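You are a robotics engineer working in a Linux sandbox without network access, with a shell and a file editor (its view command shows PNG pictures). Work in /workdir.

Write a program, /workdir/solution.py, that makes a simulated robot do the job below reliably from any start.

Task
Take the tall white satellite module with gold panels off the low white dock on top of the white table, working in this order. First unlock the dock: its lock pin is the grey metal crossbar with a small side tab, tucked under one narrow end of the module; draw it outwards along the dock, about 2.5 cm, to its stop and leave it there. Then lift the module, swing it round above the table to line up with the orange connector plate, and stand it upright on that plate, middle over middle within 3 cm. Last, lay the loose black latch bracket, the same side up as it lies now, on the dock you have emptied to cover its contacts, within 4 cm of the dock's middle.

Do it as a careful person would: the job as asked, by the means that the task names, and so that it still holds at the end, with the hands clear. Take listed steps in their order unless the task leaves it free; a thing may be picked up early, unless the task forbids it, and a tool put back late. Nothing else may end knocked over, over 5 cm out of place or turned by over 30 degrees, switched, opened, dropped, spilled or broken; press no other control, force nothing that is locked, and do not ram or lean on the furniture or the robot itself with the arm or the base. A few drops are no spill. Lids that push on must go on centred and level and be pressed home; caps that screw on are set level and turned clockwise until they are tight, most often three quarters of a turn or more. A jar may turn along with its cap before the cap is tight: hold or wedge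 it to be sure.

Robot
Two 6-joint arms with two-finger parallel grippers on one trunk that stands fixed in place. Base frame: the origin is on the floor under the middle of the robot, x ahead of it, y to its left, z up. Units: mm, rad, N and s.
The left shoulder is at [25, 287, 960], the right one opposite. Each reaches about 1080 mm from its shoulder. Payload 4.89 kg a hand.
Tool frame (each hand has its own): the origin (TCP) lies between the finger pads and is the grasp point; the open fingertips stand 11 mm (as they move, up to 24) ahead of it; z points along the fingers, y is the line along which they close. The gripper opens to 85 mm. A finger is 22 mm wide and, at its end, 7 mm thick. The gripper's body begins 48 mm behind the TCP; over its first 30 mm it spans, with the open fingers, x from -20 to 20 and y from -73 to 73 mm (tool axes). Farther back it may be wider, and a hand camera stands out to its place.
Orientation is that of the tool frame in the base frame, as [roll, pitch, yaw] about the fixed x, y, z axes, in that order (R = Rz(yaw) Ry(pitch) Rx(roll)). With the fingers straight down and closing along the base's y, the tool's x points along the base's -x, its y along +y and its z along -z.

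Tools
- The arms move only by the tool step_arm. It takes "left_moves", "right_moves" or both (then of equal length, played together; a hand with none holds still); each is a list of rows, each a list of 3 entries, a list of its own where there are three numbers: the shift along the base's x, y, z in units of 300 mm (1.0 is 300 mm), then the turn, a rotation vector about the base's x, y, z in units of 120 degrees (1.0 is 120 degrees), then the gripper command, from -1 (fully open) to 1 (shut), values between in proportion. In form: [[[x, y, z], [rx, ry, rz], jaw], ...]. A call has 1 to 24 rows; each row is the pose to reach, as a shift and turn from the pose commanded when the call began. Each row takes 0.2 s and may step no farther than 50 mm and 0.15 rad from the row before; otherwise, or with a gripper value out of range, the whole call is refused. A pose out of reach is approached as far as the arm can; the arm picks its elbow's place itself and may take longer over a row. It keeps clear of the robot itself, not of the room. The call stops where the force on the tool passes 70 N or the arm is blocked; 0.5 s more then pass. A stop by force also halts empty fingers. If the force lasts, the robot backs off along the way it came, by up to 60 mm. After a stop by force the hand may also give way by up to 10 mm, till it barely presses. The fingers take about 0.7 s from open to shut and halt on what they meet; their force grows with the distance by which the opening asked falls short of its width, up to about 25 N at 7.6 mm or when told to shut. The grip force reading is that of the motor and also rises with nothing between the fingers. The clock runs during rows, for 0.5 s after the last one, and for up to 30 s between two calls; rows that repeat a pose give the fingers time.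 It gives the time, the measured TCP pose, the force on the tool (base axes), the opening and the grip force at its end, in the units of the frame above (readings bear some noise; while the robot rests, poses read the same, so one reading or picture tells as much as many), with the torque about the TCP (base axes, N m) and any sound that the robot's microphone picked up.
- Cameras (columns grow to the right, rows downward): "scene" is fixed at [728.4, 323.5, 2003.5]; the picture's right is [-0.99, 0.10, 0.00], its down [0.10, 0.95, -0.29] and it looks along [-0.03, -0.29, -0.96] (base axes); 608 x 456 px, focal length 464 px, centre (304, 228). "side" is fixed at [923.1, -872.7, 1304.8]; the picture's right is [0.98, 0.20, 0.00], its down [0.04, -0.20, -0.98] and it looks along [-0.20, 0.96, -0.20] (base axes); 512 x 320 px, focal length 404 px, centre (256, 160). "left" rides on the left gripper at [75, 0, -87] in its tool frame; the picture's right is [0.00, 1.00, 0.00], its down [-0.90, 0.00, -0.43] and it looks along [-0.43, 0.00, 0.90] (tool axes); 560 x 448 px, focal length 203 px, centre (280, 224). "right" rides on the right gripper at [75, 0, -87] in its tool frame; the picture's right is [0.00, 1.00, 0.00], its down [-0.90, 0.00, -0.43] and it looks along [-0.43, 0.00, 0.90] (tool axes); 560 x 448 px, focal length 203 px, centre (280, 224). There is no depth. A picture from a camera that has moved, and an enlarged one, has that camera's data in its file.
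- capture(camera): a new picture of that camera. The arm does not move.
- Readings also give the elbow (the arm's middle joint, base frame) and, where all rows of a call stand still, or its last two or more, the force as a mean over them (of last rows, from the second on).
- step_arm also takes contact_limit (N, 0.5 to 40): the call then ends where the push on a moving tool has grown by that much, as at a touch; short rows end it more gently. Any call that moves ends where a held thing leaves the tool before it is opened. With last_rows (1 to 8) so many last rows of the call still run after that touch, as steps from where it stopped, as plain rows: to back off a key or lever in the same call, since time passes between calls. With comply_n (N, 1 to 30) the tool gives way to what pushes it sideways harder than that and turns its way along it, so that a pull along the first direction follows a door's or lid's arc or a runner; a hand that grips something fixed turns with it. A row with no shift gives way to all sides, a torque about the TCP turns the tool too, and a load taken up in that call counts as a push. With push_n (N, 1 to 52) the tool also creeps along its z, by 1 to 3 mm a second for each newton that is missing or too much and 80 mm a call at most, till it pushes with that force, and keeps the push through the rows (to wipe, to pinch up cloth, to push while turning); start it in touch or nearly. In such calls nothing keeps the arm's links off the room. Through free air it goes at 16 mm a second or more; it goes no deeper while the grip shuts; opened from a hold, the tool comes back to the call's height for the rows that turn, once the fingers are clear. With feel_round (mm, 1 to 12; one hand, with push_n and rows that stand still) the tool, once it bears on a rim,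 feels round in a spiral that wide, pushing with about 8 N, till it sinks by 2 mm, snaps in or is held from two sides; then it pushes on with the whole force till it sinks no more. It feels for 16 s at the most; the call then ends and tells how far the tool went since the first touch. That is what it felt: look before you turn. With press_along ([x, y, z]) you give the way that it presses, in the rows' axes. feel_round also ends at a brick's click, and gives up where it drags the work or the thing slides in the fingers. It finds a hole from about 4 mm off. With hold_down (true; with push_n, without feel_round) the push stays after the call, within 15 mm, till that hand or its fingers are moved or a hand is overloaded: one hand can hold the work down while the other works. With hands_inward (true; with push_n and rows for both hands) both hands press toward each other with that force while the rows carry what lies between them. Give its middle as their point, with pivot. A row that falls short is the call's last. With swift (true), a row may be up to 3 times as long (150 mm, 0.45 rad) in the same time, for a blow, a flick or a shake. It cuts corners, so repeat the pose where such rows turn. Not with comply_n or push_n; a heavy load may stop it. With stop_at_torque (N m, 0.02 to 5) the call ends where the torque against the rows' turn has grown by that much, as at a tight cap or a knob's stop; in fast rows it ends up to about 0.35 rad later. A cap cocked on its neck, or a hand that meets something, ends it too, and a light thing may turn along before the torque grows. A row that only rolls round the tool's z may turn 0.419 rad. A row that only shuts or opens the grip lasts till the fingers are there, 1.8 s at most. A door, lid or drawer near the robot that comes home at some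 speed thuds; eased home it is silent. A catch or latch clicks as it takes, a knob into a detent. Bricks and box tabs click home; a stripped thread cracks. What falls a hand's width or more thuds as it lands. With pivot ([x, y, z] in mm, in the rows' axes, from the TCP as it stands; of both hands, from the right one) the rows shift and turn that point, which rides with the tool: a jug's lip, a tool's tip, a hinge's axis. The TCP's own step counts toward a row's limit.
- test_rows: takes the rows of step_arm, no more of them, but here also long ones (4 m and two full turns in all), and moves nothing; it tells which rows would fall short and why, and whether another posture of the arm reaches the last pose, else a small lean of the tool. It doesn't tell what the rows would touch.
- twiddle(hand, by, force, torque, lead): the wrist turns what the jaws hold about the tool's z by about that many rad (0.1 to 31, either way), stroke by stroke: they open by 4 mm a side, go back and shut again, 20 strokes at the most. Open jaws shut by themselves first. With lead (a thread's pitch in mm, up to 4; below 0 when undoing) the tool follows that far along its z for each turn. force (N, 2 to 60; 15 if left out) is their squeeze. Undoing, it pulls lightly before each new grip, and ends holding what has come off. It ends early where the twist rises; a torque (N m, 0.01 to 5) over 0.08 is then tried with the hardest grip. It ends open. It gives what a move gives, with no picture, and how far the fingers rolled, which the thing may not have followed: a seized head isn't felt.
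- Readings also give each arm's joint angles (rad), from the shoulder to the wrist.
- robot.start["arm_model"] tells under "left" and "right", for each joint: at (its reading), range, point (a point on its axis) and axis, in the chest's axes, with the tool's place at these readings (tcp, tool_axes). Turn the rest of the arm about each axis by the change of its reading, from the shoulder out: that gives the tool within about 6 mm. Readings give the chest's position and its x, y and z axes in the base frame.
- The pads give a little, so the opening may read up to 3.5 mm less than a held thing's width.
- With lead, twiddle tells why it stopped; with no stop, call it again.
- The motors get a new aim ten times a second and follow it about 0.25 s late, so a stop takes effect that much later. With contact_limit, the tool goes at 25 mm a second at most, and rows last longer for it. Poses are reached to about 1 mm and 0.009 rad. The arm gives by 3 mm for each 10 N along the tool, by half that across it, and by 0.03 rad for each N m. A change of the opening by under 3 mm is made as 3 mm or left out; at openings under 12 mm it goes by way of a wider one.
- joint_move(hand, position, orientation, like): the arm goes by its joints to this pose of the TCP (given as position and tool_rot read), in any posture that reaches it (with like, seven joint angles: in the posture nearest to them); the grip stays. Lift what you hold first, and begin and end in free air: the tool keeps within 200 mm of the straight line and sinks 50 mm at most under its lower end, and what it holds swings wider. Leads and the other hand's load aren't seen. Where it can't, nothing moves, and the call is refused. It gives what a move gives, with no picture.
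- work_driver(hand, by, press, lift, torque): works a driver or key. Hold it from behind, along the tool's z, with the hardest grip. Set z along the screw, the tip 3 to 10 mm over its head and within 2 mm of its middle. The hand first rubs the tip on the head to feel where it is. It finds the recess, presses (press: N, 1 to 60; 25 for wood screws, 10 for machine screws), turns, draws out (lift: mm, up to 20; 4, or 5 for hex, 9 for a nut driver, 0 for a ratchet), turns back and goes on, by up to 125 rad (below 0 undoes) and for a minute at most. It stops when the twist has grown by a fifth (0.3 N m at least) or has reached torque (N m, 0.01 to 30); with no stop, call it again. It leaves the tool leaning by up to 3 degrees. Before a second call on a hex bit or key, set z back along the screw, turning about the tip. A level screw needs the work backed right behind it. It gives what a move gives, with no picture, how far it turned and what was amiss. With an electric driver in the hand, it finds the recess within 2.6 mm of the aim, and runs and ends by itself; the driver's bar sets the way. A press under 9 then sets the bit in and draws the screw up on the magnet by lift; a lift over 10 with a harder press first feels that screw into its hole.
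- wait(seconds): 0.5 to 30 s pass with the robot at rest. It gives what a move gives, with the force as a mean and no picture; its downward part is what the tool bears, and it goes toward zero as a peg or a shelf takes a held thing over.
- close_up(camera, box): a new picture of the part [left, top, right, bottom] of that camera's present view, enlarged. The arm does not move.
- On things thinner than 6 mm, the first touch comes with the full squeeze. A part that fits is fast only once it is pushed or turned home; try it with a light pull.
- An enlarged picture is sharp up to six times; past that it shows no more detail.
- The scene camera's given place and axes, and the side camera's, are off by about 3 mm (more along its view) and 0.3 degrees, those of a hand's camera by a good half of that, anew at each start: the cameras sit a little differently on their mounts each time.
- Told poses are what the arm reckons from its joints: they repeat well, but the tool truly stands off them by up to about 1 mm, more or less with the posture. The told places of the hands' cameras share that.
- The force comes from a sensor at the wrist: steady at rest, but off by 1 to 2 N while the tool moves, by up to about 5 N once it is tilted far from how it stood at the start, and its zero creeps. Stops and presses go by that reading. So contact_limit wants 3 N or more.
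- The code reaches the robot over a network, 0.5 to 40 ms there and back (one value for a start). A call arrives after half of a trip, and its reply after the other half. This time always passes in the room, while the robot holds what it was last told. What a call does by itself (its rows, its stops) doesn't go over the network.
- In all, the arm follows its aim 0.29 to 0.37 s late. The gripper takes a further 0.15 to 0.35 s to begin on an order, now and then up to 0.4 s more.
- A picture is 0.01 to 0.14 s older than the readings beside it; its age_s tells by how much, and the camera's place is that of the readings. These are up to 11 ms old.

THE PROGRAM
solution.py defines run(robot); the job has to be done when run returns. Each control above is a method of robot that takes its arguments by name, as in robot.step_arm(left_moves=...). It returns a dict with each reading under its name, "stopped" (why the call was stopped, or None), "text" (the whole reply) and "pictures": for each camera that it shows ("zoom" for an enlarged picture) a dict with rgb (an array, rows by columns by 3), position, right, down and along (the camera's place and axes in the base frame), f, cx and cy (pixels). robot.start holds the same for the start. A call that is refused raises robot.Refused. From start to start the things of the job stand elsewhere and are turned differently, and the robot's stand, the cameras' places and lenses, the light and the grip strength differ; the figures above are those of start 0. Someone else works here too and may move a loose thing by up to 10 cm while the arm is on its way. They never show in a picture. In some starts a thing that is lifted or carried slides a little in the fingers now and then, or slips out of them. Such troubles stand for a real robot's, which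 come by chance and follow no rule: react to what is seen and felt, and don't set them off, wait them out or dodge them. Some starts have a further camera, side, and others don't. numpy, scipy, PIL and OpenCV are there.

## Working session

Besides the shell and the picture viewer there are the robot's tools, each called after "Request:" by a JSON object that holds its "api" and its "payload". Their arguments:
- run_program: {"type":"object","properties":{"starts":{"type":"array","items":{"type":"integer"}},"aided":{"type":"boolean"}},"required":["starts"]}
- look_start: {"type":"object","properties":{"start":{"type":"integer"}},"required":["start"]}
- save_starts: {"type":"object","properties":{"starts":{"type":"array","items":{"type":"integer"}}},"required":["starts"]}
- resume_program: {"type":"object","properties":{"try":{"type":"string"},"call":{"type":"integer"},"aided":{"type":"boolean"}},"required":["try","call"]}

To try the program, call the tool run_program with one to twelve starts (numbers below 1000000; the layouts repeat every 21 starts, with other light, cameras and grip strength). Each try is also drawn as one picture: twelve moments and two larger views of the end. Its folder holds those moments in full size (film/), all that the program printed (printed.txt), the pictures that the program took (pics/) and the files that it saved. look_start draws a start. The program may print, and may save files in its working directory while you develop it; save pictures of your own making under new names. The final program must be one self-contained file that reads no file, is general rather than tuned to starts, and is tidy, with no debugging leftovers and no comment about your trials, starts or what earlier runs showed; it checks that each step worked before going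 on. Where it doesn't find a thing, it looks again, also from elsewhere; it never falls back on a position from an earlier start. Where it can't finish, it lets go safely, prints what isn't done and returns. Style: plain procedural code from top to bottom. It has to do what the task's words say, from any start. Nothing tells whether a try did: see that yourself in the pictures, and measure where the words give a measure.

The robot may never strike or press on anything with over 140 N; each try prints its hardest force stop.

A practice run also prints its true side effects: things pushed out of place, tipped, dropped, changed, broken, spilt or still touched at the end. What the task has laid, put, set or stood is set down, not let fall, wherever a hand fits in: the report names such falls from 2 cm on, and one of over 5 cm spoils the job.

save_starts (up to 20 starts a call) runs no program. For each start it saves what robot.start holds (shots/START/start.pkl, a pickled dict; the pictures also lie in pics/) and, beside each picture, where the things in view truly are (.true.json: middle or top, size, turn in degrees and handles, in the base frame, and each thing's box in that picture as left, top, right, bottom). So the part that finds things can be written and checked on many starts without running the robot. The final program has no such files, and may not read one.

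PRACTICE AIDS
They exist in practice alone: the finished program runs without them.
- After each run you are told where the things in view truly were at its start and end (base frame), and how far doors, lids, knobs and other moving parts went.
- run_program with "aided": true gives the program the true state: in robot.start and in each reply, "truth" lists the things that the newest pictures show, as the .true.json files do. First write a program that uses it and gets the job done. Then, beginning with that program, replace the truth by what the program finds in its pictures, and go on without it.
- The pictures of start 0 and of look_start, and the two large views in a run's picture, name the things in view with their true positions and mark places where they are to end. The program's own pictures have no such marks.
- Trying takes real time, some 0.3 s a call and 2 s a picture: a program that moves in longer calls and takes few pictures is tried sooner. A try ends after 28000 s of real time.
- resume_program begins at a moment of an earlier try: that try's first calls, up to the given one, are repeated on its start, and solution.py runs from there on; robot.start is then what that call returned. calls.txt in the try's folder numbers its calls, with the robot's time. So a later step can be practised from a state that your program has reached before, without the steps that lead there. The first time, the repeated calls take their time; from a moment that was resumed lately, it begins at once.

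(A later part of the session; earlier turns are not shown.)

```bash
cd /workdir && cat src/a_motion.py
```

```text
"""Unlock the dock, stand the module on the orange plate, lay the bracket on the dock.

Units are mm, degrees and N. A pose is a 4 x 4 matrix in the base frame. A thing's own frame has
its origin in the middle of its underside, x along its length and z up. The module's x points to
the lock pin's end, and the long hinge bar by which it is carried is on its -y side.
"""
from contextlib import suppress
from itertools import product
from types import SimpleNamespace

import cv2
import numpy as np
from scipy import ndimage
from scipy.spatial.distance import cdist
from scipy.spatial.transform import Rotation

X, Y, Z = np.eye(3)
HANDS = ('left', 'right')
OTHER = {'left': 'right', 'right': 'left'}


class Trouble(Exception):
    """A step did not work."""


# ---------------------------------------------------------------- poses

def shift(x=0.0, y=0.0, z=0.0):
    pose = np.eye(4)
    pose[:3, 3] = x, y, z
    return pose


def turn(axis, degrees):
    pose = np.eye(4)
    pose[:3, :3] = Rotation.from_rotvec(axis * np.radians(degrees)).as_matrix()
    return pose


def level(x, y, z, yaw):
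    return shift(x, y, z) @ turn(Z, yaw)


def pointing(place, z, x):
    """The pose at this place whose z axis is z and whose x axis is nearest to x."""
    z = unit(z)
    x = unit(x - z * (z @ x))
    pose = shift(*place)
    pose[:3, :3] = np.column_stack([x, np.cross(z, x), z])
    return pose


def unit(v):
    return v / np.linalg.norm(v, axis=-1, keepdims=True)


def dot(a, b):
    return np.sum(a * b, axis=-1)


def inverse(pose):
    return np.linalg.inv(pose)


def apply(pose, points):
    return np.asarray(points, float) @ np.swapaxes(pose[..., :3, :3], -1, -2) + pose[..., None, :3, 3]


def spot(pose, x=0.0, y=0.0, z=0.0):
    return pose[..., :3, :] @ np.array([x, y, z, 1.0])


def yaw_of(pose):
    return np.degrees(np.arctan2(pose[1, 0], pose[0, 0]))


def tilt_of(pose):
    return np.degrees(np.arccos(np.clip(pose[2, 2], -1, 1)))


def wrap(degrees):
    return (degrees + 180) % 360 - 180


def gap(a, b):
    """Shift and rotation vector (rad) that lead from pose a to pose b."""
    return b[:3, 3] - a[:3, 3], Rotation.from_matrix(b[:3, :3] @ a[:3, :3].T).as_rotvec()


def blend(a, b, part):
    move, spin = gap(a, b)
    pose = shift(*(a[:3, 3] + part * move))
    pose[:3, :3] = Rotation.from_rotvec(part * spin).as_matrix() @ a[:3, :3]
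    return pose


# ---------------------------------------------------------------- the arms

ARM_BASE = np.array([60.0, -420.0, 960.0])      # the right arm's; the left arm is its mirror image
MIRROR = {'left': np.array([1, -1, 1]), 'right': np.array([1, 1, 1])}
UPPER_ARM, FOREARM, SIDE_STEP, WRIST, HAND = 425.0, 392.0, 134.0, 100.0, 242.0
JOINT_RANGE = np.array([[-2.8, 2.8], [-1.5, 1.85], [0.22, 2.7], [-1.05, 4.6], [0.3, 2.84], [-2.98, 2.98]])

# Balls that wrap an arm: upper arm, forearm, wrist, then the hand (place in the tool frame, radius).
HAND_BALLS = np.array([[0, 0, -170, 46], [0, 0, -115, 44], [75, 0, -87, 30], [-55, 0, -100, 24],
                       [0, 38, -62, 34], [0, -38, -62, 34], [0, 50, -25, 22], [0, -50, -25, 22],
                       [0, 44, 5, 15], [0, -44, 5, 15], [0, 0, 10, 16]], float)
RADII = np.concatenate([[58] * 7, [62, 50, 46, 44, 44, 44, 44, 44, 44, 48], [50, 50], HAND_BALLS[:, 3]])
LINKS, FINGERS = 19, 7                          # how many balls wrap the links and the fingers


def joints(hand, poses):
    """Joint angles (rad) for tool poses, elbow up; nan where the arm cannot take the pose."""
    place, x, z = (poses[..., :3, k] * MIRROR[hand] for k in (3, 0, 2))
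    wrist = place - HAND * z - ARM_BASE
    with np.errstate(invalid='ignore', divide='ignore'):
        q1 = np.arctan2(wrist[..., 1], wrist[..., 0]) - np.arcsin(SIDE_STEP / np.hypot(wrist[..., 0], wrist[..., 1]))
        out = np.stack([np.cos(q1), np.sin(q1), 0 * q1], -1)
        side = np.cross(Z, out)
        link = unit(np.cross(z, side))
        far, high = dot(wrist - WRIST * link, out), (wrist - WRIST * link)[..., 2]
        q3 = np.arccos((far ** 2 + high ** 2 - UPPER_ARM ** 2 - FOREARM ** 2) / (2 * UPPER_ARM * FOREARM))
        q2 = np.arctan2(far, high) - np.arctan2(FOREARM * np.sin(q3), UPPER_ARM + FOREARM * np.cos(q3))
        q4 = (q2 + q3 - np.arctan2(-link[..., 2], dot(link, out)) + 1.3) % (2 * np.pi) - 1.3
        q = np.stack([q1, q2, q3, q4, np.arccos(dot(z, side)), np.arctan2(dot(np.cross(x, link), z), -dot(link, x))], -1)
        fine = np.all((q > JOINT_RANGE[:, 0]) & (q < JOINT_RANGE[:, 1]), -1)
    return np.where(fine[..., None], q, np.nan)


def reaches(hand, poses):
    return np.isfinite(joints(hand, poses)[..., 0])


def posture(hand, q):
    """Tool poses, and the middles of the balls that wrap the arm, for joint angles."""
    q1, q2, q3, q4, q5, q6 = np.moveaxis(np.asarray(q)[..., None], -2, 0)
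    out = np.cos(q1) * X + np.sin(q1) * Y
    side = np.cross(Z, out)
    elbow = ARM_BASE + UPPER_ARM * (np.sin(q2) * out + np.cos(q2) * Z)
    end = elbow + FOREARM * (np.sin(q2 + q3) * out + np.cos(q2 + q3) * Z)
    link = np.cos(q2 + q3 - q4) * out - np.sin(q2 + q3 - q4) * Z
    wrist = end + SIDE_STEP * side + WRIST * link
    z = np.cos(q5) * side + np.sin(q5) * np.cross(side, link)
    x = np.cross(link, z) * np.sin(q6) - link * np.cos(q6)
    balls = [ARM_BASE + (elbow - ARM_BASE) * k + 138 * side for k in np.linspace(0.2, 1, 7)]
    balls += [elbow + (end - elbow) * k + 7 * side for k in np.linspace(0, 1, 10)]
    balls += [end + SIDE_STEP * side, wrist]
    place, x, z = (wrist + HAND * z) * MIRROR[hand], x * MIRROR[hand], z * MIRROR[hand]
    poses = np.zeros(place.shape[:-1] + (4, 4))
    poses[..., :3, :] = np.stack([x, np.cross(z, x), z, place], -1)
    poses[..., 3, 3] = 1
    return poses, np.concatenate([np.stack(balls, -2) * MIRROR[hand], apply(poses, HAND_BALLS[:, :3])], -2)


def tool(job, hand):
    pose = shift(*job.reading[hand + '_position'])
    pose[:3, :3] = Rotation.from_euler('xyz', job.reading[hand + '_tool_rot']).as_matrix()
    return pose


def angles(job, hand):
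    return np.delete(job.reading[hand + '_joint angles'], 2)


def opening(job, hand):
    return job.reading[hand + '_opening']


def force(job, hand):
    return np.array(job.reading[hand + '_contact_force'])


# ---------------------------------------------------------------- keeping clear

TABLE = 920.0
SIZE = {'module': (252, 112, 250), 'dock': (280, 128, 74), 'plate': (208, 133, 45), 'bracket': (148, 111, 21)}
BOXES = {**{name: [size] for name, size in SIZE.items()}, 'module': [(252, 112, 205), (214, 104, 233), (158, 112, 250)]}
CHEST = (shift(20, 0, 0), (300, 1100, 900))
NECK = (shift(-100, 0, 900), (200, 100, 800))
ARM_GAP = 60.0                                  # the robot does not let its arms come nearer than this


def box_distance(points, pose, size):
    beyond = np.abs(apply(inverse(pose), points) - [0, 0, size[2] / 2]) - np.array(size) / 2
    return np.linalg.norm(np.maximum(beyond, 0), axis=-1) + np.minimum(beyond.max(-1), 0)


def room(job, hand, q, touching=(), skip=(), others=None):
    """Clearance of the arm at joint angles q, with the other arm as it is or in each of the postures
    given. The fingers may meet the things that they are touching, and the hand may then go low."""
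    balls = posture(hand, q)[1]
    clear = np.minimum(box_distance(balls, *CHEST), box_distance(balls, *NECK))
    for other in posture(OTHER[hand], [angles(job, OTHER[hand])] if others is None else others)[1]:
        clear = np.minimum(clear, (cdist(balls.reshape(-1, 3), other) - RADII).min(-1).reshape(clear.shape) - ARM_GAP)
    own = np.linalg.norm(balls[..., LINKS + 1:, None, :] - balls[..., None, :LINKS - 2:2, :], axis=-1) - RADII[:LINKS - 2:2]
    clear[..., LINKS + 1:] = np.minimum(clear[..., LINKS + 1:], own.min(-1))
    arm = slice(3, -FINGERS if touching else None)
    clear[..., arm] = np.minimum(clear[..., arm], balls[..., arm, 2] - TABLE - (0 if touching else 45))
    for name, pose in job.things.items():
        part = slice(-FINGERS if name in touching else None)
        for size in BOXES[name] * (name not in skip):
            clear[..., part] = np.minimum(clear[..., part], box_distance(balls[..., part, :], pose, size))
    return np.nan_to_num((clear - RADII).min(-1), nan=-1e3)


def joint_line(a, b):
    count = 2 + int(np.abs(b - a) @ [30, 28, 20, 12, 9, 7] * 0.6)
    return np.linspace(a, b, count)


def route(job, hand, goal, attempt=0):
    """Joint angles along a free way to the goal's joint angles, by a point in between if need be."""
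    start = angles(job, hand)
    need = min(25, *(room(job, hand, np.array([start, goal])) - 3))
    spread = np.random.default_rng(attempt).normal(size=(600, 6)) * [0.45, 0.4, 0.4, 0.5, 0.4, 0.4]
    share = np.linspace(0, 1, 5)[np.arange(600) % 5, None]
    vias = np.clip(start + share * (goal - start) + spread * np.linspace(0, 1.5, 600)[:, None], *JOINT_RANGE.T)
    vias = vias[room(job, hand, vias) > need]
    length = np.linalg.norm(vias - start, axis=1) + np.linalg.norm(vias - goal, axis=1)
    for via in [start, *vias[np.argsort(length)]][30 * attempt:]:
        way = np.vstack([joint_line(start, via), joint_line(via, goal)])
        if room(job, hand, way).min() > need:
            return way
    return None


# ---------------------------------------------------------------- moving

def send(job, hand, poses, **options):
    """One step_arm call through these tool poses. False if it was stopped."""
    here = tool(job, hand)
    steps = [gap(here, pose) for pose in poses]
    jaw = float(np.clip(1 - job.jaw[hand] / 42.5, -1, 1))
    rows = [[(move / 300).tolist(), (spin / np.radians(120)).tolist(), jaw] for move, spin in steps]
    job.reading = job.robot.step_arm(**{hand + '_moves': rows}, **options)
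    return not job.reading['stopped']


def follow(job, hand, way, pace=42.0, **options):
    """Moves the tool along a list of poses by at most pace mm a row. False if it was stopped."""
    way = [tool(job, hand), *way]
    spans = [max(np.linalg.norm(move), 320 * np.linalg.norm(spin), 1e-6) for move, spin in map(gap, way, way[1:])]
    marks = np.concatenate([[0], np.cumsum(spans)])
    calls = int(marks[-1] // (20 * pace)) + 1
    for begin in np.arange(calls) * marks[-1] / calls:
        count = int(marks[-1] / calls // pace) + 1
        strides = np.ones(1) if count == 1 else np.concatenate([[0.5], np.ones(count - 1), [0.5]])
        stops = np.interp(begin + np.cumsum(strides) / strides.sum() * marks[-1] / calls, marks, np.arange(len(way)))
        index = np.minimum(stops.astype(int), len(way) - 2)
        poses = [blend(way[k], way[k + 1], stop - k) for k, stop in zip(index, stops)]
        if not send(job, hand, poses, **options) or np.linalg.norm(gap(tool(job, hand), poses[-1])[0]) > 15:
            return False
    return True


def set_jaw(job, hand, width):
    job.jaw[hand] = width
    send(job, hand, [tool(job, hand)])


def parked(hand):
    return pointing(np.array([290.0, -500, 1270]) * MIRROR[hand], -Z, -X)


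def travel(job, hand, goal):
    """Takes the empty hand to a tool pose by a free way, and by another if the arm falls short."""
    q = joints(hand, goal)
    for attempt in range(3):
        if np.abs(q - angles(job, hand)).max() < 0.005:
            return
        way = route(job, hand, q, attempt)
        if way is None and not np.allclose(goal, parked(hand)):
            park(job, OTHER[hand])
            park(job, hand)
            way = route(job, hand, q, attempt)
        if way is not None and follow(job, hand, posture(hand, way)[0]):
            return
    raise Trouble(f'the {hand} arm found no free way')


def park(job, hand):
    if hand != job.holder:
        travel(job, hand, parked(hand))


# ---------------------------------------------------------------- pictures

def camera_pose(picture):
    return pointing(picture['position'], np.array(picture['along'], float), np.array(picture['right'], float))


def project(picture, points):
    seen = apply(inverse(picture['pose']), points)
    return picture['f'] * seen[..., :2] / np.maximum(seen[..., 2:], 1) + [picture['cx'] - 0.5, picture['cy'] - 0.5]


def lens(job, camera):
    """The camera's data as it stands now."""
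    first = job.lenses[camera]
    return dict(first, pose=tool(job, camera) @ first['pose']) if camera in HANDS else first


def snap(job, camera, points=None):
    """A new picture, enlarged on these points if they are given."""
    view = lens(job, camera)
    full = np.array([view['cx'], view['cy']]) * 2
    if points is None:
        picture = job.robot.capture(camera=camera)['pictures'][camera]
    else:
        pixels = project(view, points)
        size = full * np.clip(np.max(np.ptp(pixels, axis=0) / full), 1 / 6, 1)
        corner = np.clip((pixels.min(0) + pixels.max(0) - size) / 2, 0, full - size)
        box = [int(side) for side in (*corner, *(corner + size))]
        picture = job.robot.close_up(camera=camera, box=box)['pictures']['zoom']
    return dict(picture, pose=camera_pose(picture), camera=camera)


def corners(pose, size, margin=0.0):
    signs = np.array(list(product((-1, 1), repeat=3)))
    return apply(pose, signs * (np.array(size) / 2 + margin) + [0, 0, size[2] / 2])


def viewpoint(job, hand, target, towards, distance, hidden_by=(), others=()):
    """Takes the hand's camera to where it sees the target from about this direction and distance,
    clear of the postures that the other arm is going to take. False if there is no such place."""
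    if hand == job.holder:
        return False
    mount = job.lenses[hand]['pose'][:3, 3]
    bearing, rise = np.degrees(np.arctan2(towards[1], towards[0])), np.degrees(np.arcsin(unit(towards)[2]))
    poses, costs = [], []
    for swing, lift, far, roll in product(range(-90, 91, 10), (-20, -10, 0, 10, 20), (1, 1.25, 1.6), (0, 90, 180, 270)):
        frame = shift(*target) @ turn(Z, bearing + swing) @ turn(Y, -90 - np.clip(rise + lift, 5, 88))
        poses.append(frame @ shift(0, 0, -far * distance) @ turn(Z, roll) @ shift(*-mount))
        costs.append(abs(swing) + 1.5 * abs(lift) + 60 * (far - 1))
    poses = np.array(poses)
    q = joints(hand, poses)
    sight = np.linspace(spot(poses, *mount), target, 14, axis=1)[:, :-2]
    others = np.array([angles(job, OTHER[hand]), *others])
    free = (np.linalg.norm(sight[:, :, None] - posture(OTHER[hand], others[0])[1], axis=-1) - RADII).min((1, 2)) > 40
    for name in hidden_by:
        if name in job.things:
            free &= box_distance(sight, job.things[name], SIZE[name]).min(1) > 40
    costs = costs + 4 * np.abs(q - angles(job, hand)).sum(1)
    usable = np.flatnonzero(free & (room(job, hand, q, others=others) > 30))
    for k in usable[np.argsort(costs[usable])][:8]:
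        if route(job, hand, q[k]) is not None:
            with suppress(Trouble):
                travel(job, hand, poses[k])
                return True
    return False


def begin(robot):
    job = SimpleNamespace(robot=robot, reading=robot.start, things={}, lenses={}, jaw=dict.fromkeys(HANDS, 85.0), holder=None)
    for camera in ('scene', *HANDS):
        picture = robot.start['pictures'][camera]
        carrier = tool(job, camera) if camera in HANDS else np.eye(4)
        job.lenses[camera] = dict(picture, pose=inverse(carrier) @ camera_pose(picture))
    return job
```

```bash
cd /workdir && cat src/b_vision.py src/c_find.py
```

```text
# ---------------------------------------------------------------- what the things look like

GOLD, ORANGE, DARK, PALE = range(4)


def colour_maps(picture):
    """How gold, orange, dark and pale (not gold) each pixel is; edges are steps of 0.1 to 0.4."""
    if 'maps' not in picture:
        red, green, blue = np.moveaxis(cv2.GaussianBlur(picture['rgb'].astype(np.float32), (0, 0), 0.8), -1, 0)
        orange = (red - green) / (red + green + 20)
        gold = (green - blue) / (green + blue + 20) - 1.5 * np.maximum(orange - 0.1, 0)
        picture['maps'] = np.array([gold, orange, -0.25 * np.log(np.maximum(red, np.maximum(green, blue)) + 10), -gold])
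    return picture['maps']


def mirrored(points):
    return [(side * x, y) for x, y in points for side in (1, -1)]


def slab(points, *heights):
    return np.array([(x, y, z) for x, y in points for z in heights], float)


def barrel(begin, end, y, z, radius):
    around = np.linspace(0, 2 * np.pi, 20, endpoint=False)
    return np.array([(x, y + radius * np.cos(a), z + radius * np.sin(a)) for x in (begin, end) for a in around])


def module_shape():
    """Convex parts as (colour, corners, the way it faces). Parts of no colour only hide others."""
    middle = shift(0, 0, 125.2)
    panel = slab(mirrored([(83.7, 35.4), (83.7, -35.4), (60.2, -45.3), (65.4, 45.1)]), 105.7)
    hinges = [barrel(-54, 54, -45.5, 115, 10), barrel(54, 78, 45.5, 115, 10), barrel(-78, -54, 45.5, 115, 10)]
    parts = [(PALE, np.array([(0, -11, 231), (-9.5, -36, 231), (9.5, -36, 231), (0, -36, 246)]), Z)]
    for face in (np.eye(4), turn(Y, -90), turn(Z, 180) @ turn(Y, -90)):
        parts += [(GOLD, apply(middle @ face, panel), face[:3, 2])]
        parts += [(None, apply(middle @ face, hinge), face[:3, 2]) for hinge in hinges]
    for (x, z), side in product([(80, 88), (86, -79.7), (-80, -87.3), (-86, 80.2)], (1, -1)):
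        square = [(x + a, 50.2 * side, z + b) for a, b in product((-5.8, 5.8), repeat=2)]
        parts += [(DARK, apply(middle, square), side * Y)]
    return parts


def plate_shape():
    bend = [(96.3 + 7 * np.cos(a), side * (46.6 + 7 * np.sin(a))) for a in np.radians([0, 30, 60, 90]) for side in (1, -1)]
    hinges = [barrel(*row, 34.5, 10.1) for row in [(-51.7, 51.7, 56), (52, 101.4, -56), (-101.4, -52, -56)]]
    return [(ORANGE, part, None) for part in [slab(mirrored(bend), 2.1, 25.9), *hinges]]


def bracket_shape():
    half = slab([(0, 32.9), (65.7, 37.1), (73.6, 15), (73.6, -15), (65.7, -35.8), (0, -33.6)], 0.5, 7.4)
    hinges = [barrel(44.3, 65.7, 46, 10.9, 8.9), barrel(25.4, 46.6, -46, 10.9, 8.9)]
    return [(DARK, part * [side, 1, 1], None) for part in [half, *hinges] for side in (1, -1)]


SHAPES = {'module': module_shape(), 'plate': plate_shape(), 'bracket': bracket_shape()}


# ---------------------------------------------------------------- finding things

def outline(picture, name, pose):
    """Points on the thing's visible edges (own frame), their outward normals in the picture, their colours."""
    height, width = picture['rgb'].shape[:2]
    eye = spot(inverse(pose) @ picture['pose'])
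    covered = np.zeros((height, width), np.uint8)
    if 'in_front' in picture:
        cv2.fillConvexPoly(covered, cv2.convexHull(project(picture, picture['in_front']).astype(np.int32)), 1)
    rows = []
    for colour, points, facing in SHAPES[name]:
        if facing is not None and unit(eye - points.mean(0)) @ facing < 0.2:
            continue
        pixels = project(picture, apply(pose, points))
        ring = cv2.convexHull(pixels.astype(np.float32), returnPoints=False)[:, 0]
        if facing is None or colour is None:
            cv2.fillConvexPoly(covered, np.round(np.clip(pixels[ring], -1e4, 1e4) * 8).astype(np.int32), 1, shift=3)
        for a, b in zip(ring, np.roll(ring, -1)):
            along = pixels[b] - pixels[a]
            count = int(np.linalg.norm(points[b] - points[a]) / 4 + 0.3)
            if colour is not None and count and np.linalg.norm(along) > 4:
                normal = unit(np.array([along[1], -along[0]]))
                rows += [(*(points[a] + k * (points[b] - points[a])), *normal, colour) for k in (np.arange(count) + 0.5) / count]
    rows = np.array(rows).reshape(-1, 6)
    outside = np.round(project(picture, apply(pose, rows[:, :3])) + 3 * rows[:, 3:5]).astype(int)
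    shown = np.all((outside > 3) & (outside < [width - 4, height - 4]), 1)
    shown[shown] = covered[outside[shown, 1], outside[shown, 0]] == 0
    return rows[shown, :3], rows[shown, 3:5], rows[shown, 5]


def contrast(picture, pixels, normals, colours, reach):
    """By how much each edge's colour is stronger just inside than just outside."""
    def sample(at):
        where = [np.broadcast_to(colours, at.shape[:-1]), at[..., 1], at[..., 0]]
        return ndimage.map_coordinates(colour_maps(picture), where, order=1, mode='nearest')
    return sample(pixels - reach * normals) - sample(pixels + reach * normals)


def scale(picture, pose):
    """Pixels to the millimetre at this place."""
    return picture['f'] / max(spot(inverse(picture['pose']) @ pose)[2], 50)


def best_of(picture, name, poses, span, upright):
    """Of these poses, each moved by up to span (along the table if upright, else across the view), the one whose edges fit best."""
    steps = np.array(list(product(np.arange(-span, span + 1, 3.0), repeat=2)))
    moves = steps @ (np.array([X, Y]) if upright else picture['pose'][:3, :2].T)
    best = (-np.inf, poses[0])
    for pose in poses:
        points, normals, colours = outline(picture, name, pose)
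        if len(points) > 10:
            pixels = project(picture, apply(pose, points) + moves[:, None])
            scores = np.minimum(contrast(picture, pixels, normals, colours, max(2.5 * scale(picture, pose), 1.5)), 0.15).mean(1)
            best = max(best, (scores.max(), shift(*moves[scores.argmax()]) @ pose), key=lambda entry: entry[0])
    return best[1]


def edges(picture, name, pose, span):
    """The outline's points, normals, the pixels where an edge lies within span (mm), and whether it does."""
    points, normals, colours = outline(picture, name, pose)
    pixels = project(picture, apply(pose, points))
    offsets = np.linspace(-1, 1, 41) * max(span * scale(picture, pose), 2.5)
    steps = contrast(picture, pixels + offsets[:, None, None] * normals, normals, colours, 1.5)
    peak = steps.argmax(0)
    found = (steps.max(0) > 0.035) & (peak > 0) & (peak < 40)
    return points, normals, pixels + offsets[peak, None] * normals, found


def fit(picture, name, pose, upright=True):
    """Refines a pose on the picture's edges. Gives it with the share of the outline that was found there."""
    slack = np.array([50, 50, 3, 0.005, 0.005, 0.3] if upright else [50, 50, 50, 0.3, 0.3, 0.3])
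    centre = spot(pose, 0, 0, SIZE[name][2] / 2)
    change = np.zeros(6)

    def moved(by):
        spun = np.eye(4)
        spun[:3, :3] = Rotation.from_rotvec(by[3:]).as_matrix()
        return shift(*(centre + by[:3])) @ spun @ shift(*-centre) @ pose

    for span in (8, 5, 4, 3, 2, 2):
        points, normals, seen, found = edges(picture, name, moved(change), span)
        if found.sum() < 12:
            return pose, 0.0

        def misses(by):
            return dot(project(picture, apply(moved(by), points)) - seen, normals)

        for _ in range(3):
            miss = misses(change)
            slope = np.array([misses(change + 1e-3 * step) - miss for step in np.eye(6)]).T / 1e-3
            weight = found / (1 + (miss / max(0.25 * span * scale(picture, pose), 0.7)) ** 2) ** 2
            change -= np.linalg.solve(slope.T * weight @ slope + np.diag(slack ** -2), slope.T * weight @ miss + change / slack ** 2)
    return moved(change), float(np.mean(found & (np.abs(misses(change)) < max(0.8 * scale(picture, pose), 1.0))))


def search(picture, name, groups, span, upright=True):
    """The best fit that is reached from any of these groups of poses, and its share of the outline."""
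    best = (groups[0][0], 0.0)
    for poses in groups:
        first = fit(picture, name, best_of(picture, name, poses, span, upright), upright)
        best = max(best, first, fit(picture, name, first[0], upright), key=lambda entry: entry[1])
        if best[1] > 0.9:
            break
    return best


GRID = 4.0
GRID_POINTS = np.stack(np.meshgrid(np.arange(250, 1350, GRID), np.arange(-950, 1000, GRID)), -1)


def from_above(picture, image, height):
    """The image laid out on the level plane at this height."""
    pixels = project(picture, np.dstack([GRID_POINTS, np.full(GRID_POINTS.shape[:2], height)])).astype(np.float32)
    return cv2.remap(image, pixels[..., 0], pixels[..., 1], cv2.INTER_LINEAR)


def table_colour(picture):
    pixels = picture['rgb'].reshape(-1, 3)[::7].astype(np.float32)
    light = pixels.min(1)
    return np.median(pixels[light >= np.percentile(light, 60)], axis=0)


def candidates(picture, name, foot):
    """The likeliest places of the thing, standing at this height, in a whole picture."""
    seen = SHAPES[name][1:2] if name == 'module' else SHAPES[name]
    colour, parts = seen[0][0], [points for _, points, _ in seen]
    white = colour_maps({'rgb': np.tile(table_colour(picture), (3, 3, 1))})[colour, 1, 1]
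    low, high = {GOLD: (0.07, 0.16), ORANGE: (0.10, 0.20), DARK: (0.22, 0.34)}[colour]
    strength = np.clip((colour_maps(picture)[colour] - white - low) / (high - low), 0, 1)
    strength = from_above(picture, strength, foot + parts[0][:, 2].max())
    yaws = np.arange(0, 360, 7.5)
    scores = []
    for yaw in yaws:
        inside = np.zeros((75, 75), np.uint8)
        for points in parts:
            ring = cv2.convexHull(np.round((apply(turn(Z, yaw), points)[:, :2] / GRID + 37) * 8).astype(np.int32))
            cv2.fillConvexPoly(inside, ring, 1, shift=3)
        around = cv2.dilate(inside, np.ones((9, 9), np.uint8)) - inside
        scores.append(cv2.filter2D(strength, -1, inside / inside.sum() - around / around.sum(), borderType=cv2.BORDER_CONSTANT))
    top, yaw = np.max(scores, 0), yaws[np.argmax(scores, 0)]
    peaks = np.argwhere((top == ndimage.maximum_filter(top, 25)) & (top > 0.3))
    peaks = sorted(map(tuple, peaks), key=lambda peak: -top[peak])[:3]
    return [level(*GRID_POINTS[peak], foot, yaw[peak]) for peak in peaks]


# The heights at which each thing may stand: first where it starts, then where else it may come to rest.
DOCKED = TABLE + 55
STANDS = {'module': (DOCKED, TABLE, TABLE + 27, TABLE + 44), 'plate': (TABLE,), 'bracket': (TABLE, TABLE + 73)}


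def nearest_stand(name, z):
    return min(STANDS[name], key=lambda height: abs(height - z))


def standing(name, pose):
    """The pose made exactly level at one of the thing's heights, if it is nearly so."""
    height = nearest_stand(name, pose[2, 3])
    if tilt_of(pose) > 1.5 or abs(height - pose[2, 3]) > 8:
        return pose
    return level(*spot(pose, 0, 0, 15)[:2], height, yaw_of(pose))


def twisted(pose, twists):
    return [pose @ turn(Z, twist) for twist in twists]


def likeness(picture, name, pose):
    """The share of the outline that has the thing's colour well inside and not well outside. Glints do not mislead it."""
    points, normals, colours = outline(picture, name, pose)
    steps = contrast(picture, project(picture, apply(pose, points)), normals, colours, max(3 * scale(picture, pose), 1.5))
    return np.sum(steps > 0.1) / max(len(steps), 1)


def level_fit(picture, name, guess):
    """The best fit of the thing standing level near a guess, either way round."""
    fits = [search(picture, name, [twisted(guess, half_turn + np.array([-4, 0, 4]))], 15) for half_turn in (0, 180)]
    return max(fits, key=lambda entry: entry[1] + 2 * likeness(picture, name, entry[0]))


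def askew_fit(picture, name, guess):
    """The best fit of the thing near a guess if it has been dropped and one of its sides is propped up."""
    eye, half = picture['pose'][:3, 3], SIZE[name][2] / 2
    ray = spot(guess, 0, 0, half) - eye
    foot = nearest_stand(name, corners(guess, SIZE[name])[:, 2].min())
    groups = []
    for half_turn, way in product((0, 180), range(0, 360, 90)):
        groups.append([])
        for tilt, aside, twist in product((8, 16, 24, 32, 40), (-30, 0, 30), (-8, 0, 8)):
            pose = turn(Z, yaw_of(guess) + half_turn + twist) @ turn(turn(Z, way + aside)[:3, 0], tilt) @ shift(0, 0, -half)
            height = foot - corners(pose, SIZE[name], -3)[:, 2].min()
            groups[-1].append(shift(*eye + ray * (height - eye[2]) / ray[2]) @ pose)
    return search(picture, name, groups, 15, upright=False)


def whole_views(job):
    """Whole pictures of the table: the scene camera's, then the hands' from several places."""
    for hand in HANDS:
        park(job, hand)
    yield snap(job, 'scene')
    for y in (-200, 200, -550, 550):
        hand = 'left' if y > 0 else 'right'
        if viewpoint(job, hand, np.array([780.0, y, TABLE]), np.array([-0.5, 0, 1]), 620):
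            yield snap(job, hand)
            park(job, hand)


def sightings(job, name):
    """Poses in which the thing is seen on the table, view by view, the likeliest first. Each likely
    place is enlarged, and the thing is tried there at each of its heights, level and then askew."""
    feet = STANDS[name] if 'dock' in job.things else STANDS[name][:1]
    for picture in whole_views(job):
        eye, looks = picture['pose'][:3, 3], []
        for guess in candidates(picture, name, np.mean(feet)):
            close = snap(job, picture['camera'], corners(guess, SIZE[name], 35))
            ray = spot(guess, 0, 0, SIZE[name][2]) - eye
            looks += [(close, shift(*ray * (foot - guess[2, 3]) / ray[2]) @ guess) for foot in feet]
        fits = [level_fit(close, name, guess) for close, guess in looks]
        fits = [(level(*pose[:2, 3], guess[2, 3], yaw_of(pose)), share) for (pose, share), (_, guess) in zip(fits, looks)]
        if name != 'plate' and all(share < 0.75 for _, share in fits):
            fits += [(pose, share - 0.05) for pose, share in (askew_fit(close, name, guess) for close, guess in looks)]
        for pose, share in sorted(fits, key=lambda entry: -entry[1])[:2]:
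            log(job, 'sighting', name, picture['camera'], pose, share)
            if share > (0.45 if name == 'plate' else 0.6):
                yield pose
    raise Trouble(f'the {name} was not found')


def locate(job, name):
    job.things[name] = next(sightings(job, name))


def clutter(job):
    """Where the scene camera sees something other than bare table, on the grid."""
    picture = snap(job, 'scene')
    colours = (cv2.GaussianBlur(picture['rgb'].astype(np.float32), (0, 0), 1) + 5) / (table_colour(picture) + 5)
    bare = (colours.max(-1) > 0.5) & (colours.max(-1) < 1.35 * colours.min(-1))
    job.clutter = ndimage.binary_opening(from_above(picture, bare.astype(np.float32), TABLE + 15) < 0.5, iterations=2)


def look_up(grid, points):
    cells = np.round((points[..., :2] - GRID_POINTS[0, 0]) / GRID).astype(int)
    rows, columns = grid.shape
    return grid[np.clip(cells[..., 1], 0, rows - 1), np.clip(cells[..., 0], 0, columns - 1)]
```

```bash
cd /workdir && cat src/d_plan.py; cat src/z_log.py; cat mk.sh
```

```text
# ---------------------------------------------------------------- planning a transfer

BAR = np.array([0, -45.5, 240.0])       # the middle of the module's top hinge bar
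EDGE = np.array([0, 54, 0])                 # the edge of its foot that is farthest from under the bar
BAR_WIDTH, WAIST_WIDTH, BARREL_LENGTH = 19.0, 68.5, 21.3
STAND_OFF = 65.0
FOOTPRINT = {'module': (-145, 145, -95, 80), 'bracket': (-95, 95, -75, 75)}     # as carried, with a margin
BERTH = {'module': (-116, 116, -85, 72), 'bracket': (-88, 88, -70, 70)}         # as set down and lifted
FEET = {'module': [(66, -70), (90, 60)], 'bracket': [(74, -55), (74, 55)]}
LOWEST_WAY = {'module': TABLE + 45, 'bracket': TABLE}
HOVER = 38.0                            # how high over its place the module's carry begins and ends
TABLE_TOP = np.array([[-650, 360], [-320, 100]])    # the part near the robot, in the frame of the dock fixed on it
STOP_COST, MAKESHIFT_COST = 25.0, 170.0
FALL_COST = {'module': 0.12, 'bracket': 0.02}   # for each millimetre of the way and unit of hazard

# Places as (pose, cost). The module's seats on the plate: in the first, the hinge barrels of the two
# mesh. In the others, half a turn round, the module stands on the plate's round barrels. Its foot is just too
# narrow to span their crests, so it is set a little askew, with a corner over each.
SEATS = [(shift(1.0, 11.0, 27), 0), (level(0, 0, 44.5, 175), 40), (level(0, 0, 44.5, 185), 40)]

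# The bracket's beds on the dock. Lying along the dock it covers the contacts and is borne by them and
# by the dock's barrels. The beds off the middle are for an arm that cannot reach farther.
BEDS = [(level(0, y, 73, half_turn + twist), 2 * abs(y) + (180 - half_turn) / 30 + twist ** 2 / 20)
        for y in (0, -15) for half_turn in (0, 180) for twist in range(-30, 31, 10)]


def about(point, axis, degrees):
    return shift(*point) @ turn(axis, degrees) @ shift(*-np.array(point, float))


def leaning(point, swing, nod=0.0):
    return about(point, Y, nod) @ about(point, X, -swing)


def camera_sides(lean):
    """A leaning hand must have its camera on top."""
    return (1, -1) if abs(lean) <= 20 else (np.sign(lean),)


def bar_grip(slant, lean, side, tilt, slide):
    """A way to take the bar: slanted, so that the outer finger hooks under it, and leaning along it.
    The bar lies off the module's middle, so the hand first tips the module about its far edge, till the
    weight no longer twists it in the fingers. Short of reach, the foot slides meanwhile."""
    a, b = np.radians([slant, lean])
    inward = Y * np.sin(a) - Z * np.cos(a)
    z = inward * np.cos(b) + X * np.sin(b)
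    tip = BAR + inward * (18 - 0.35 * abs(slant - 31) - 11 * abs(np.sin(b))) + X * lean ** 3 / 30000
    pose = pointing(tip - 24 * z, z, side * X)
    back, carried, lift = pose @ shift(0, 0, -STAND_OFF), leaning(EDGE, tilt) @ pose, shift(0, -slide, HOVER)
    tipping = [shift(0, -slide * k, 2 * k) @ leaning(EDGE, tilt * k) @ pose for k in (0.5, 1)]
    shallow = max(slant - 30, 0) * max(abs(lean) - 30, 0)       # such a finger is stopped short by the hinge
    cost = (slant - 27) ** 4 / 600 + lean ** 2 / 100 + shallow * tilt / 8 + slide / 2
    return SimpleNamespace(
        pose=pose, carried=carried, lift=lift, cost=cost, inward=inward, width=BAR_WIDTH * (np.cos(a) + np.sin(a)),
        label=(slant, lean, int(slide), int(tilt)),
        hover=HOVER, headroom=20,
        take=[back, pose, *tipping, lift @ carried], put=[back, pose, carried, shift(0, 0, HOVER) @ carried])


def module_grips(squeeze):
    """The ways to take the module. The weaker the hand's squeeze, the more it has to be tipped."""
    grips = []
    shortcuts = [(0, 0), (20, 0), (40, 0), (60, 0), (0, 3), (45, 3), (60, 3), (45, 5), (60, 5)]     # slide, tilt left out
    for slant, lean, (slide, less) in product(range(20, 41, 5), range(-60, 61, 10), shortcuts):
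        tilt = np.clip(12 - 0.6 * (squeeze - 21), 2, 12) + 0.3 * max(slant - 30, 0) - less
        for side in camera_sides(lean) * bool(tilt >= 2):
            grips.append(bar_grip(slant, lean, side, tilt, slide))
            grips[-1].cost += 5 * less ** 2
    return grips


def bracket_grips():
    """Ways to take the bracket: across its waist, leaning along its length, or else by the ends of one
    of its barrels, from which it sags."""
    waist = [(np.eye(4), WAIST_WIDTH, 17, lean, 0) for lean in np.arange(-55, 56, 2.5)]
    barrels = [(level(x, y, 0, 90), BARREL_LENGTH, 23.5, lean, 22) for x, y in mirrored([(55, 49), (36, -49)]) for lean in range(-30, 31, 10)]
    grips = []
    for frame, width, ahead, lean, sag in waist + barrels:
        b = np.radians(lean)
        z = X * np.sin(b) - Z * np.cos(b)
        tip = np.array([0.2 * lean, 0, 2 + 11 * abs(np.sin(b))])
        for side in camera_sides(lean):
            pose = frame @ pointing(tip - ahead * z, z, side * X)
            grips.append(SimpleNamespace(
                pose=pose, carried=pose, lift=shift(0, 0, 30), cost=1.4 * sag + lean ** 2 / 80, width=width, hover=14 + sag, headroom=10 + sag,
                label=(float(lean), int(frame[0, 3])),
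                take=[shift(0, 0, 85) @ pose, shift(0, 0, 40) @ pose, pose], put=[shift(0, 0, 45) @ pose, pose]))
    return grips


def arm_room(job, hand, poses, touching, skip=()):
    """The working arm's clearance at these tool poses, with the other arm parked."""
    return room(job, hand, joints(hand, poses), touching, skip, [joints(OTHER[hand], parked(OTHER[hand]))])


def touched(job, name, stand):
    """What the fingers come near when they take or put the thing there."""
    on_dock = box_distance(stand[None, :3, 3], job.things['dock'], SIZE['dock'])[0] < 15
    return [name, 'dock'] if on_dock else [name]


def tightness(job, name, hand, grips, stand, stage):
    """For each grip, a cost for how tight it is to take or put the thing there; inf if the arm cannot."""
    scene = SimpleNamespace(things=dict(job.things, **{name: stand}))
    poses = stand @ np.array([getattr(grip, stage) for grip in grips])
    clear = np.full(len(grips), -1.0)
    within = reaches(hand, poses).all(1)
    clear[within] = arm_room(scene, hand, poses[within], touched(job, name, stand), ['bracket']).min(1)
    return np.where(clear > 0, 3 * np.maximum(10 - clear, 0), np.inf)


def lifted(grip, stand):
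    """Where a thing is taken when it is lifted from its stand, even if it lay askew."""
    return level(*stand[:3, 3] + 2.5 * tilt_of(stand) * Z, yaw_of(stand)) @ grip.lift


def patch(x0, x1, y0, y1):
    return slab(product(np.linspace(x0, x1, 13), np.linspace(y0, y1, 11)), 0)


def on_table(job, points):
    points = apply(inverse(job.things['dock']), points)[..., :2]
    return np.all((points > TABLE_TOP[:, 0]) & (points < TABLE_TOP[:, 1]), -1)


def relief(job, name):
    """The heights of what lies on the table, apart from the named thing, on the grid."""
    heights = TABLE + 45.0 * job.clutter
    for other, pose in job.things.items():
        if other != name:
            ring = cv2.convexHull(np.round((corners(pose, SIZE[other])[:, :2] - GRID_POINTS[0, 0]) / GRID).astype(np.int32))
            heights = np.maximum(heights, cv2.fillConvexPoly(np.zeros_like(heights), ring, pose[2, 3] + SIZE[other][2]))
    return heights


def courses(hand, start, end):
    """Ways over the table from one pose to another, as level poses at no height: straight or bent,
    turning either way round, on the way or on the spot at both ends."""
    part = np.linspace(0, 1, 49)
    trip, spin = gap(start, end)[0], wrap(yaw_of(end) - yaw_of(start))
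    homeward = unit((ARM_BASE * MIRROR[hand] - start[:3, 3] - trip / 2) * [1, 1, 0])
    heading = np.degrees(np.arctan2(trip[1], trip[0])) - yaw_of(start)
    for swing in (spin, spin - 360 * np.sign(spin)):
        lengthwise = swing / 2 + wrap(2 * heading - swing) / 2
        styles = [(part, np.interp(part, turning, (0, swing))) for turning in ((0, 1), (0, 0.5), (0.25, 0.75), (0.5, 1))]
        styles += [(np.clip(2 * part - 0.5, 0, 1), np.interp(part, (0, 0.25, 0.75, 1), (0, midway, midway, swing)))
                   for midway in (0, lengthwise, swing)]
        for (progress, turned), bend in product(styles, (0, 40, 80, 140, 200, -40, -80, -140)):
            places = start[:3, 3] + np.outer(progress, trip) + np.outer(bend * np.sin(np.pi * progress), homeward)
            steps = np.maximum(np.linalg.norm(np.diff(places, axis=0), axis=1), 320 * np.radians(np.abs(np.diff(turned))))
            poses = np.tile(np.eye(4), (len(part), 1, 1))
            poses[:, :3, :3] = Rotation.from_rotvec(np.outer(np.radians(yaw_of(start) + turned), Z)).as_matrix()
            poses[:, :2, 3] = places[:, :2]
            yield poses, steps


def hazard(job, heights, poses):
    """How bad a fall would be at each of these places. Worst is beside the table, or with one long side
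    over something high, for then the thing would topple."""
    ground = look_up(heights, apply(poses, patch(-85, 85, -55, 55))).reshape(-1, 13, 11).max(1)
    lopsided = np.abs(ground[:, :5].max(1) - ground[:, 6:].max(1)) > 25
    return 0.3 + 0.3 * (ground.max(1) > TABLE) + 3 * lopsided + 3 * ~on_table(job, apply(poses, patch(-45, 45, -35, 35))).all(1)


def carry_way(job, name, hand, grip, start, end):
    """Tool poses that take the lifted thing from above start to above end, low but over all that is in
    the way, and where a fall would do the least harm; before them, that way's cost (inf if there is none)."""
    start, end = lifted(grip, start), end @ shift(0, 0, grip.hover)
    heights, footprint, ways = relief(job, name), patch(*FOOTPRINT[name]), []
    for poses, steps in courses(hand, start, end):
        under = np.maximum(look_up(heights, apply(poses[1:-1], footprint)).max(1), LOWEST_WAY[name])
        needs = np.concatenate([[start[2, 3]], under + grip.headroom, [end[2, 3]]])
        along = np.concatenate([[0], np.cumsum(steps)])
        poses[:, 2, 3] = (needs - 0.4 * np.abs(along - along[:, None])).max(1)
        poses[[0, -1]] = start, end
        way = poses @ grip.carried
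        if under.max() < TABLE + 100 and np.abs(np.diff(joints(hand, way), axis=0)).max() < 0.5:
            ways.append((FALL_COST[name] * steps @ hazard(job, heights, poses[1:]), way))
    for cost, way in cheapest(ways):
        if arm_room(job, hand, way, [name, 'dock'], [name]).min() > 0:
            return cost, way
    return np.inf, None


def way_cost(job, name, legs):
    """The cost of the ways of these carries, each given as (hand, grip, start, end); inf if one cannot be done."""
    for hand, grip, start, end in legs:
        if np.isinf(tightness(job, name, hand, [grip], start, 'take') + tightness(job, name, hand, [grip], end, 'put'))[0]:
            return np.inf
    return sum(carry_way(job, name, *leg)[0] for leg in legs)


def resting_places(job, name):
    """Bare spots on the table top, near the thing, at which it could be set down and taken up again."""
    places = job.things['dock'] @ [shift(x, y) for x, y in product(*(range(*span, 10) for span in TABLE_TOP))]
    near = np.linalg.norm(spot(places) - job.things[name][:3, 3], axis=1) < 450
    stands = (places[near, None] @ np.array(twisted(np.eye(4), range(0, 360, 10)))).reshape(-1, 4, 4)
    stands = stands[on_table(job, apply(stands, slab(mirrored(FEET[name]), 0))).all(1)]
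    for other, pose in job.things.items():
        margin = 30 if other == 'dock' else 3
        if other != name:
            stands = stands[box_distance(stands[:, :3, 3], pose, SIZE[other]) > 70]
            stands = stands[box_distance(apply(stands, patch(*BERTH[name])), pose, SIZE[other]).min(1) > margin]
    stands = stands[~look_up(job.clutter, apply(stands, patch(-85, 85, -60, 60))).any(1)]
    return np.random.default_rng(0).permutation(stands)[:1200]


def best_grips(grips, costs, hand, stands, stage):
    """For each stand, the cheapest of the grips that is within reach there, and its cost."""
    best, price = np.zeros(len(stands), int), np.full(len(stands), np.inf)
    for k in np.argsort(costs)[:np.isfinite(costs).sum()]:
        wanting = np.flatnonzero(np.isinf(price))
        served = wanting[reaches(hand, stands[wanting, None] @ np.array(getattr(grips[k], stage))).all(1)]
        best[served], price[served] = k, costs[k]
    return best, price


def cheapest(options):
    return sorted((option for option in options if np.isfinite(option[0])), key=lambda option: option[0])


def plan(job, name, goals, held=None):
    """The hand, the grip and the stand for the next carry: to one of the goals (pose, cost) or to a stop
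    on the table, from which another grip reaches one. The last value is the goal's number, or None.
    If all that is too awkward, it goes to a stop at which it is easier to take. A held (hand, grip) thing keeps its grip."""
    start, grips = job.things[name], job.grips[name]
    own = np.array([grip.cost for grip in grips])
    takes, puts, options, makeshifts = {}, {}, [], []
    for hand in HANDS:
        allowed = [held is None or hand == held[0] and grip is held[1] for grip in grips]
        takes[hand] = np.where(allowed, own + tightness(job, name, hand, grips, start, 'take'), np.inf)
        puts[hand] = np.array([own + cost + tightness(job, name, hand, grips, end, 'put') for end, cost in goals])
        direct = takes[hand] + puts[hand] - own
        for goal, k in np.argwhere(np.isfinite(direct)):
            options.append((direct[goal, k], goal, [(hand, grips[k], start, goals[goal][0])]))
    stops = resting_places(job, name)
    away = np.linalg.norm(stops[:, :3, 3] - start[:3, 3], axis=1)
    onward = {hand: best_grips(grips, puts[hand].min(0), hand, stops, 'take') for hand in HANDS}
    again = np.min([best_grips(grips, own, hand, stops, 'take')[1] for hand in HANDS], 0)
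    for hand in HANDS:
        first, there = best_grips(grips, takes[hand], hand, stops, 'put')
        for k in np.flatnonzero(np.isfinite(there)):
            leg = (hand, grips[first[k]], start, stops[k])
            if held or again[k] < takes[hand].min() - 10:
                makeshifts.append((MAKESHIFT_COST + there[k] + min(again[k], 500) + away[k] / 20, None, [leg]))
            for second, (later, on) in onward.items():
                end = goals[puts[second][:, later[k]].argmin()][0]
                detour = away[k] + np.linalg.norm(stops[k, :3, 3] - end[:3, 3])
                options.append((STOP_COST + there[k] + on[k] + detour / 25, None, [leg, (second, grips[later[k]], stops[k], end)]))
    plans = []
    for offers, enough in ((cheapest(options)[:400], 30), (cheapest(makeshifts)[:100], 8)):
        count = len(plans)
        for cost, goal, legs in offers:
            if len(plans) < count + enough and all(cost < total for total, *_ in plans):
                plans = cheapest([*plans, (cost + way_cost(job, name, legs), goal, legs)])
    if not plans:
        raise Trouble(f'no arm can move the {name} where it has to go')
    cost, goal, legs = plans[0]
    job.note = (cost, [(leg[0][0], leg[1].label) for leg in legs])
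    hand, grip, _, end = legs[0]
    return hand, grip, end, goal


NAMES={'module':'satellite module','dock':'corner dock','plate':'spare connector plate','bracket':'small latch bracket'}
def truths(o):
    T={t['name']:t for t in o.get('truth',[])}
    return {k:(T[n]['centre'],T[n]['yaw'],T[n]['tilt'],T[n]['foot_top_z'][0]) for k,n in NAMES.items() if n in T}
LOG=open('log.txt','w')
def fmt(a):
    if isinstance(a,np.ndarray) and a.shape==(4,4):
        return f"[{a[0,3]:.1f} {a[1,3]:.1f} {a[2,3]:.1f} yaw {yaw_of(a):.1f} sw {lean_of(a)[0]:.1f} nod {lean_of(a)[1]:.1f}]"
    if isinstance(a,float): return f'{a:.2f}'
    return str(a)
def log(job,*a):
    o=job.reading; s=f"{o['clock']:.0f}s "+' '.join(map(fmt,a))
    if len(a)>1 and isinstance(a[1],str) and a[1] in HANDS:
        h=a[1]; s+=f" | F{np.round(force(job,h)).astype(int).tolist()} op {opening(job,h)} N {o[h+'_finger_force']} {str(o.get('stopped') or '')[:40]}"
    LOG.write(s+'\n'); LOG.flush()
_send=send
def send(job,hand,poses,**o):
    ok=_send(job,hand,poses,**o)
    odd=[l for l in job.reading['text'].split('\n') if not l.startswith(('clock','left','right','chest'))]
    e=np.linalg.norm(gap(tool(job,hand),poses[-1])[0])
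    if (odd and not o.get('contact_limit')) or (ok and e>6): log(job,'   !!',hand,round(e,1),' '.join(odd)[:200],angles(job,hand).round(2))
    if ok and e>6:
        mv,sp=gap(tool(job,hand),poses[-1])
        try: log(job,'   why',job.robot.test_rows(**{hand+'_moves':[[(mv/300).tolist(),(sp/np.radians(120)).tolist(),0]]})['text'][:300].replace('\n',' '))
        except Exception as x: log(job,'   why',x)
    if not ok and o.get('contact_limit',0)>=30: log(job,'   !!',hand,' '.join(odd)[:60])
    return ok
cat src/a_motion.py src/b_vision.py src/c_find.py src/d_plan.py src/e_task.py src/z_log.py $@ > solution.py; python3 -c "import ast;ast.parse(open('solution.py').read())"
```

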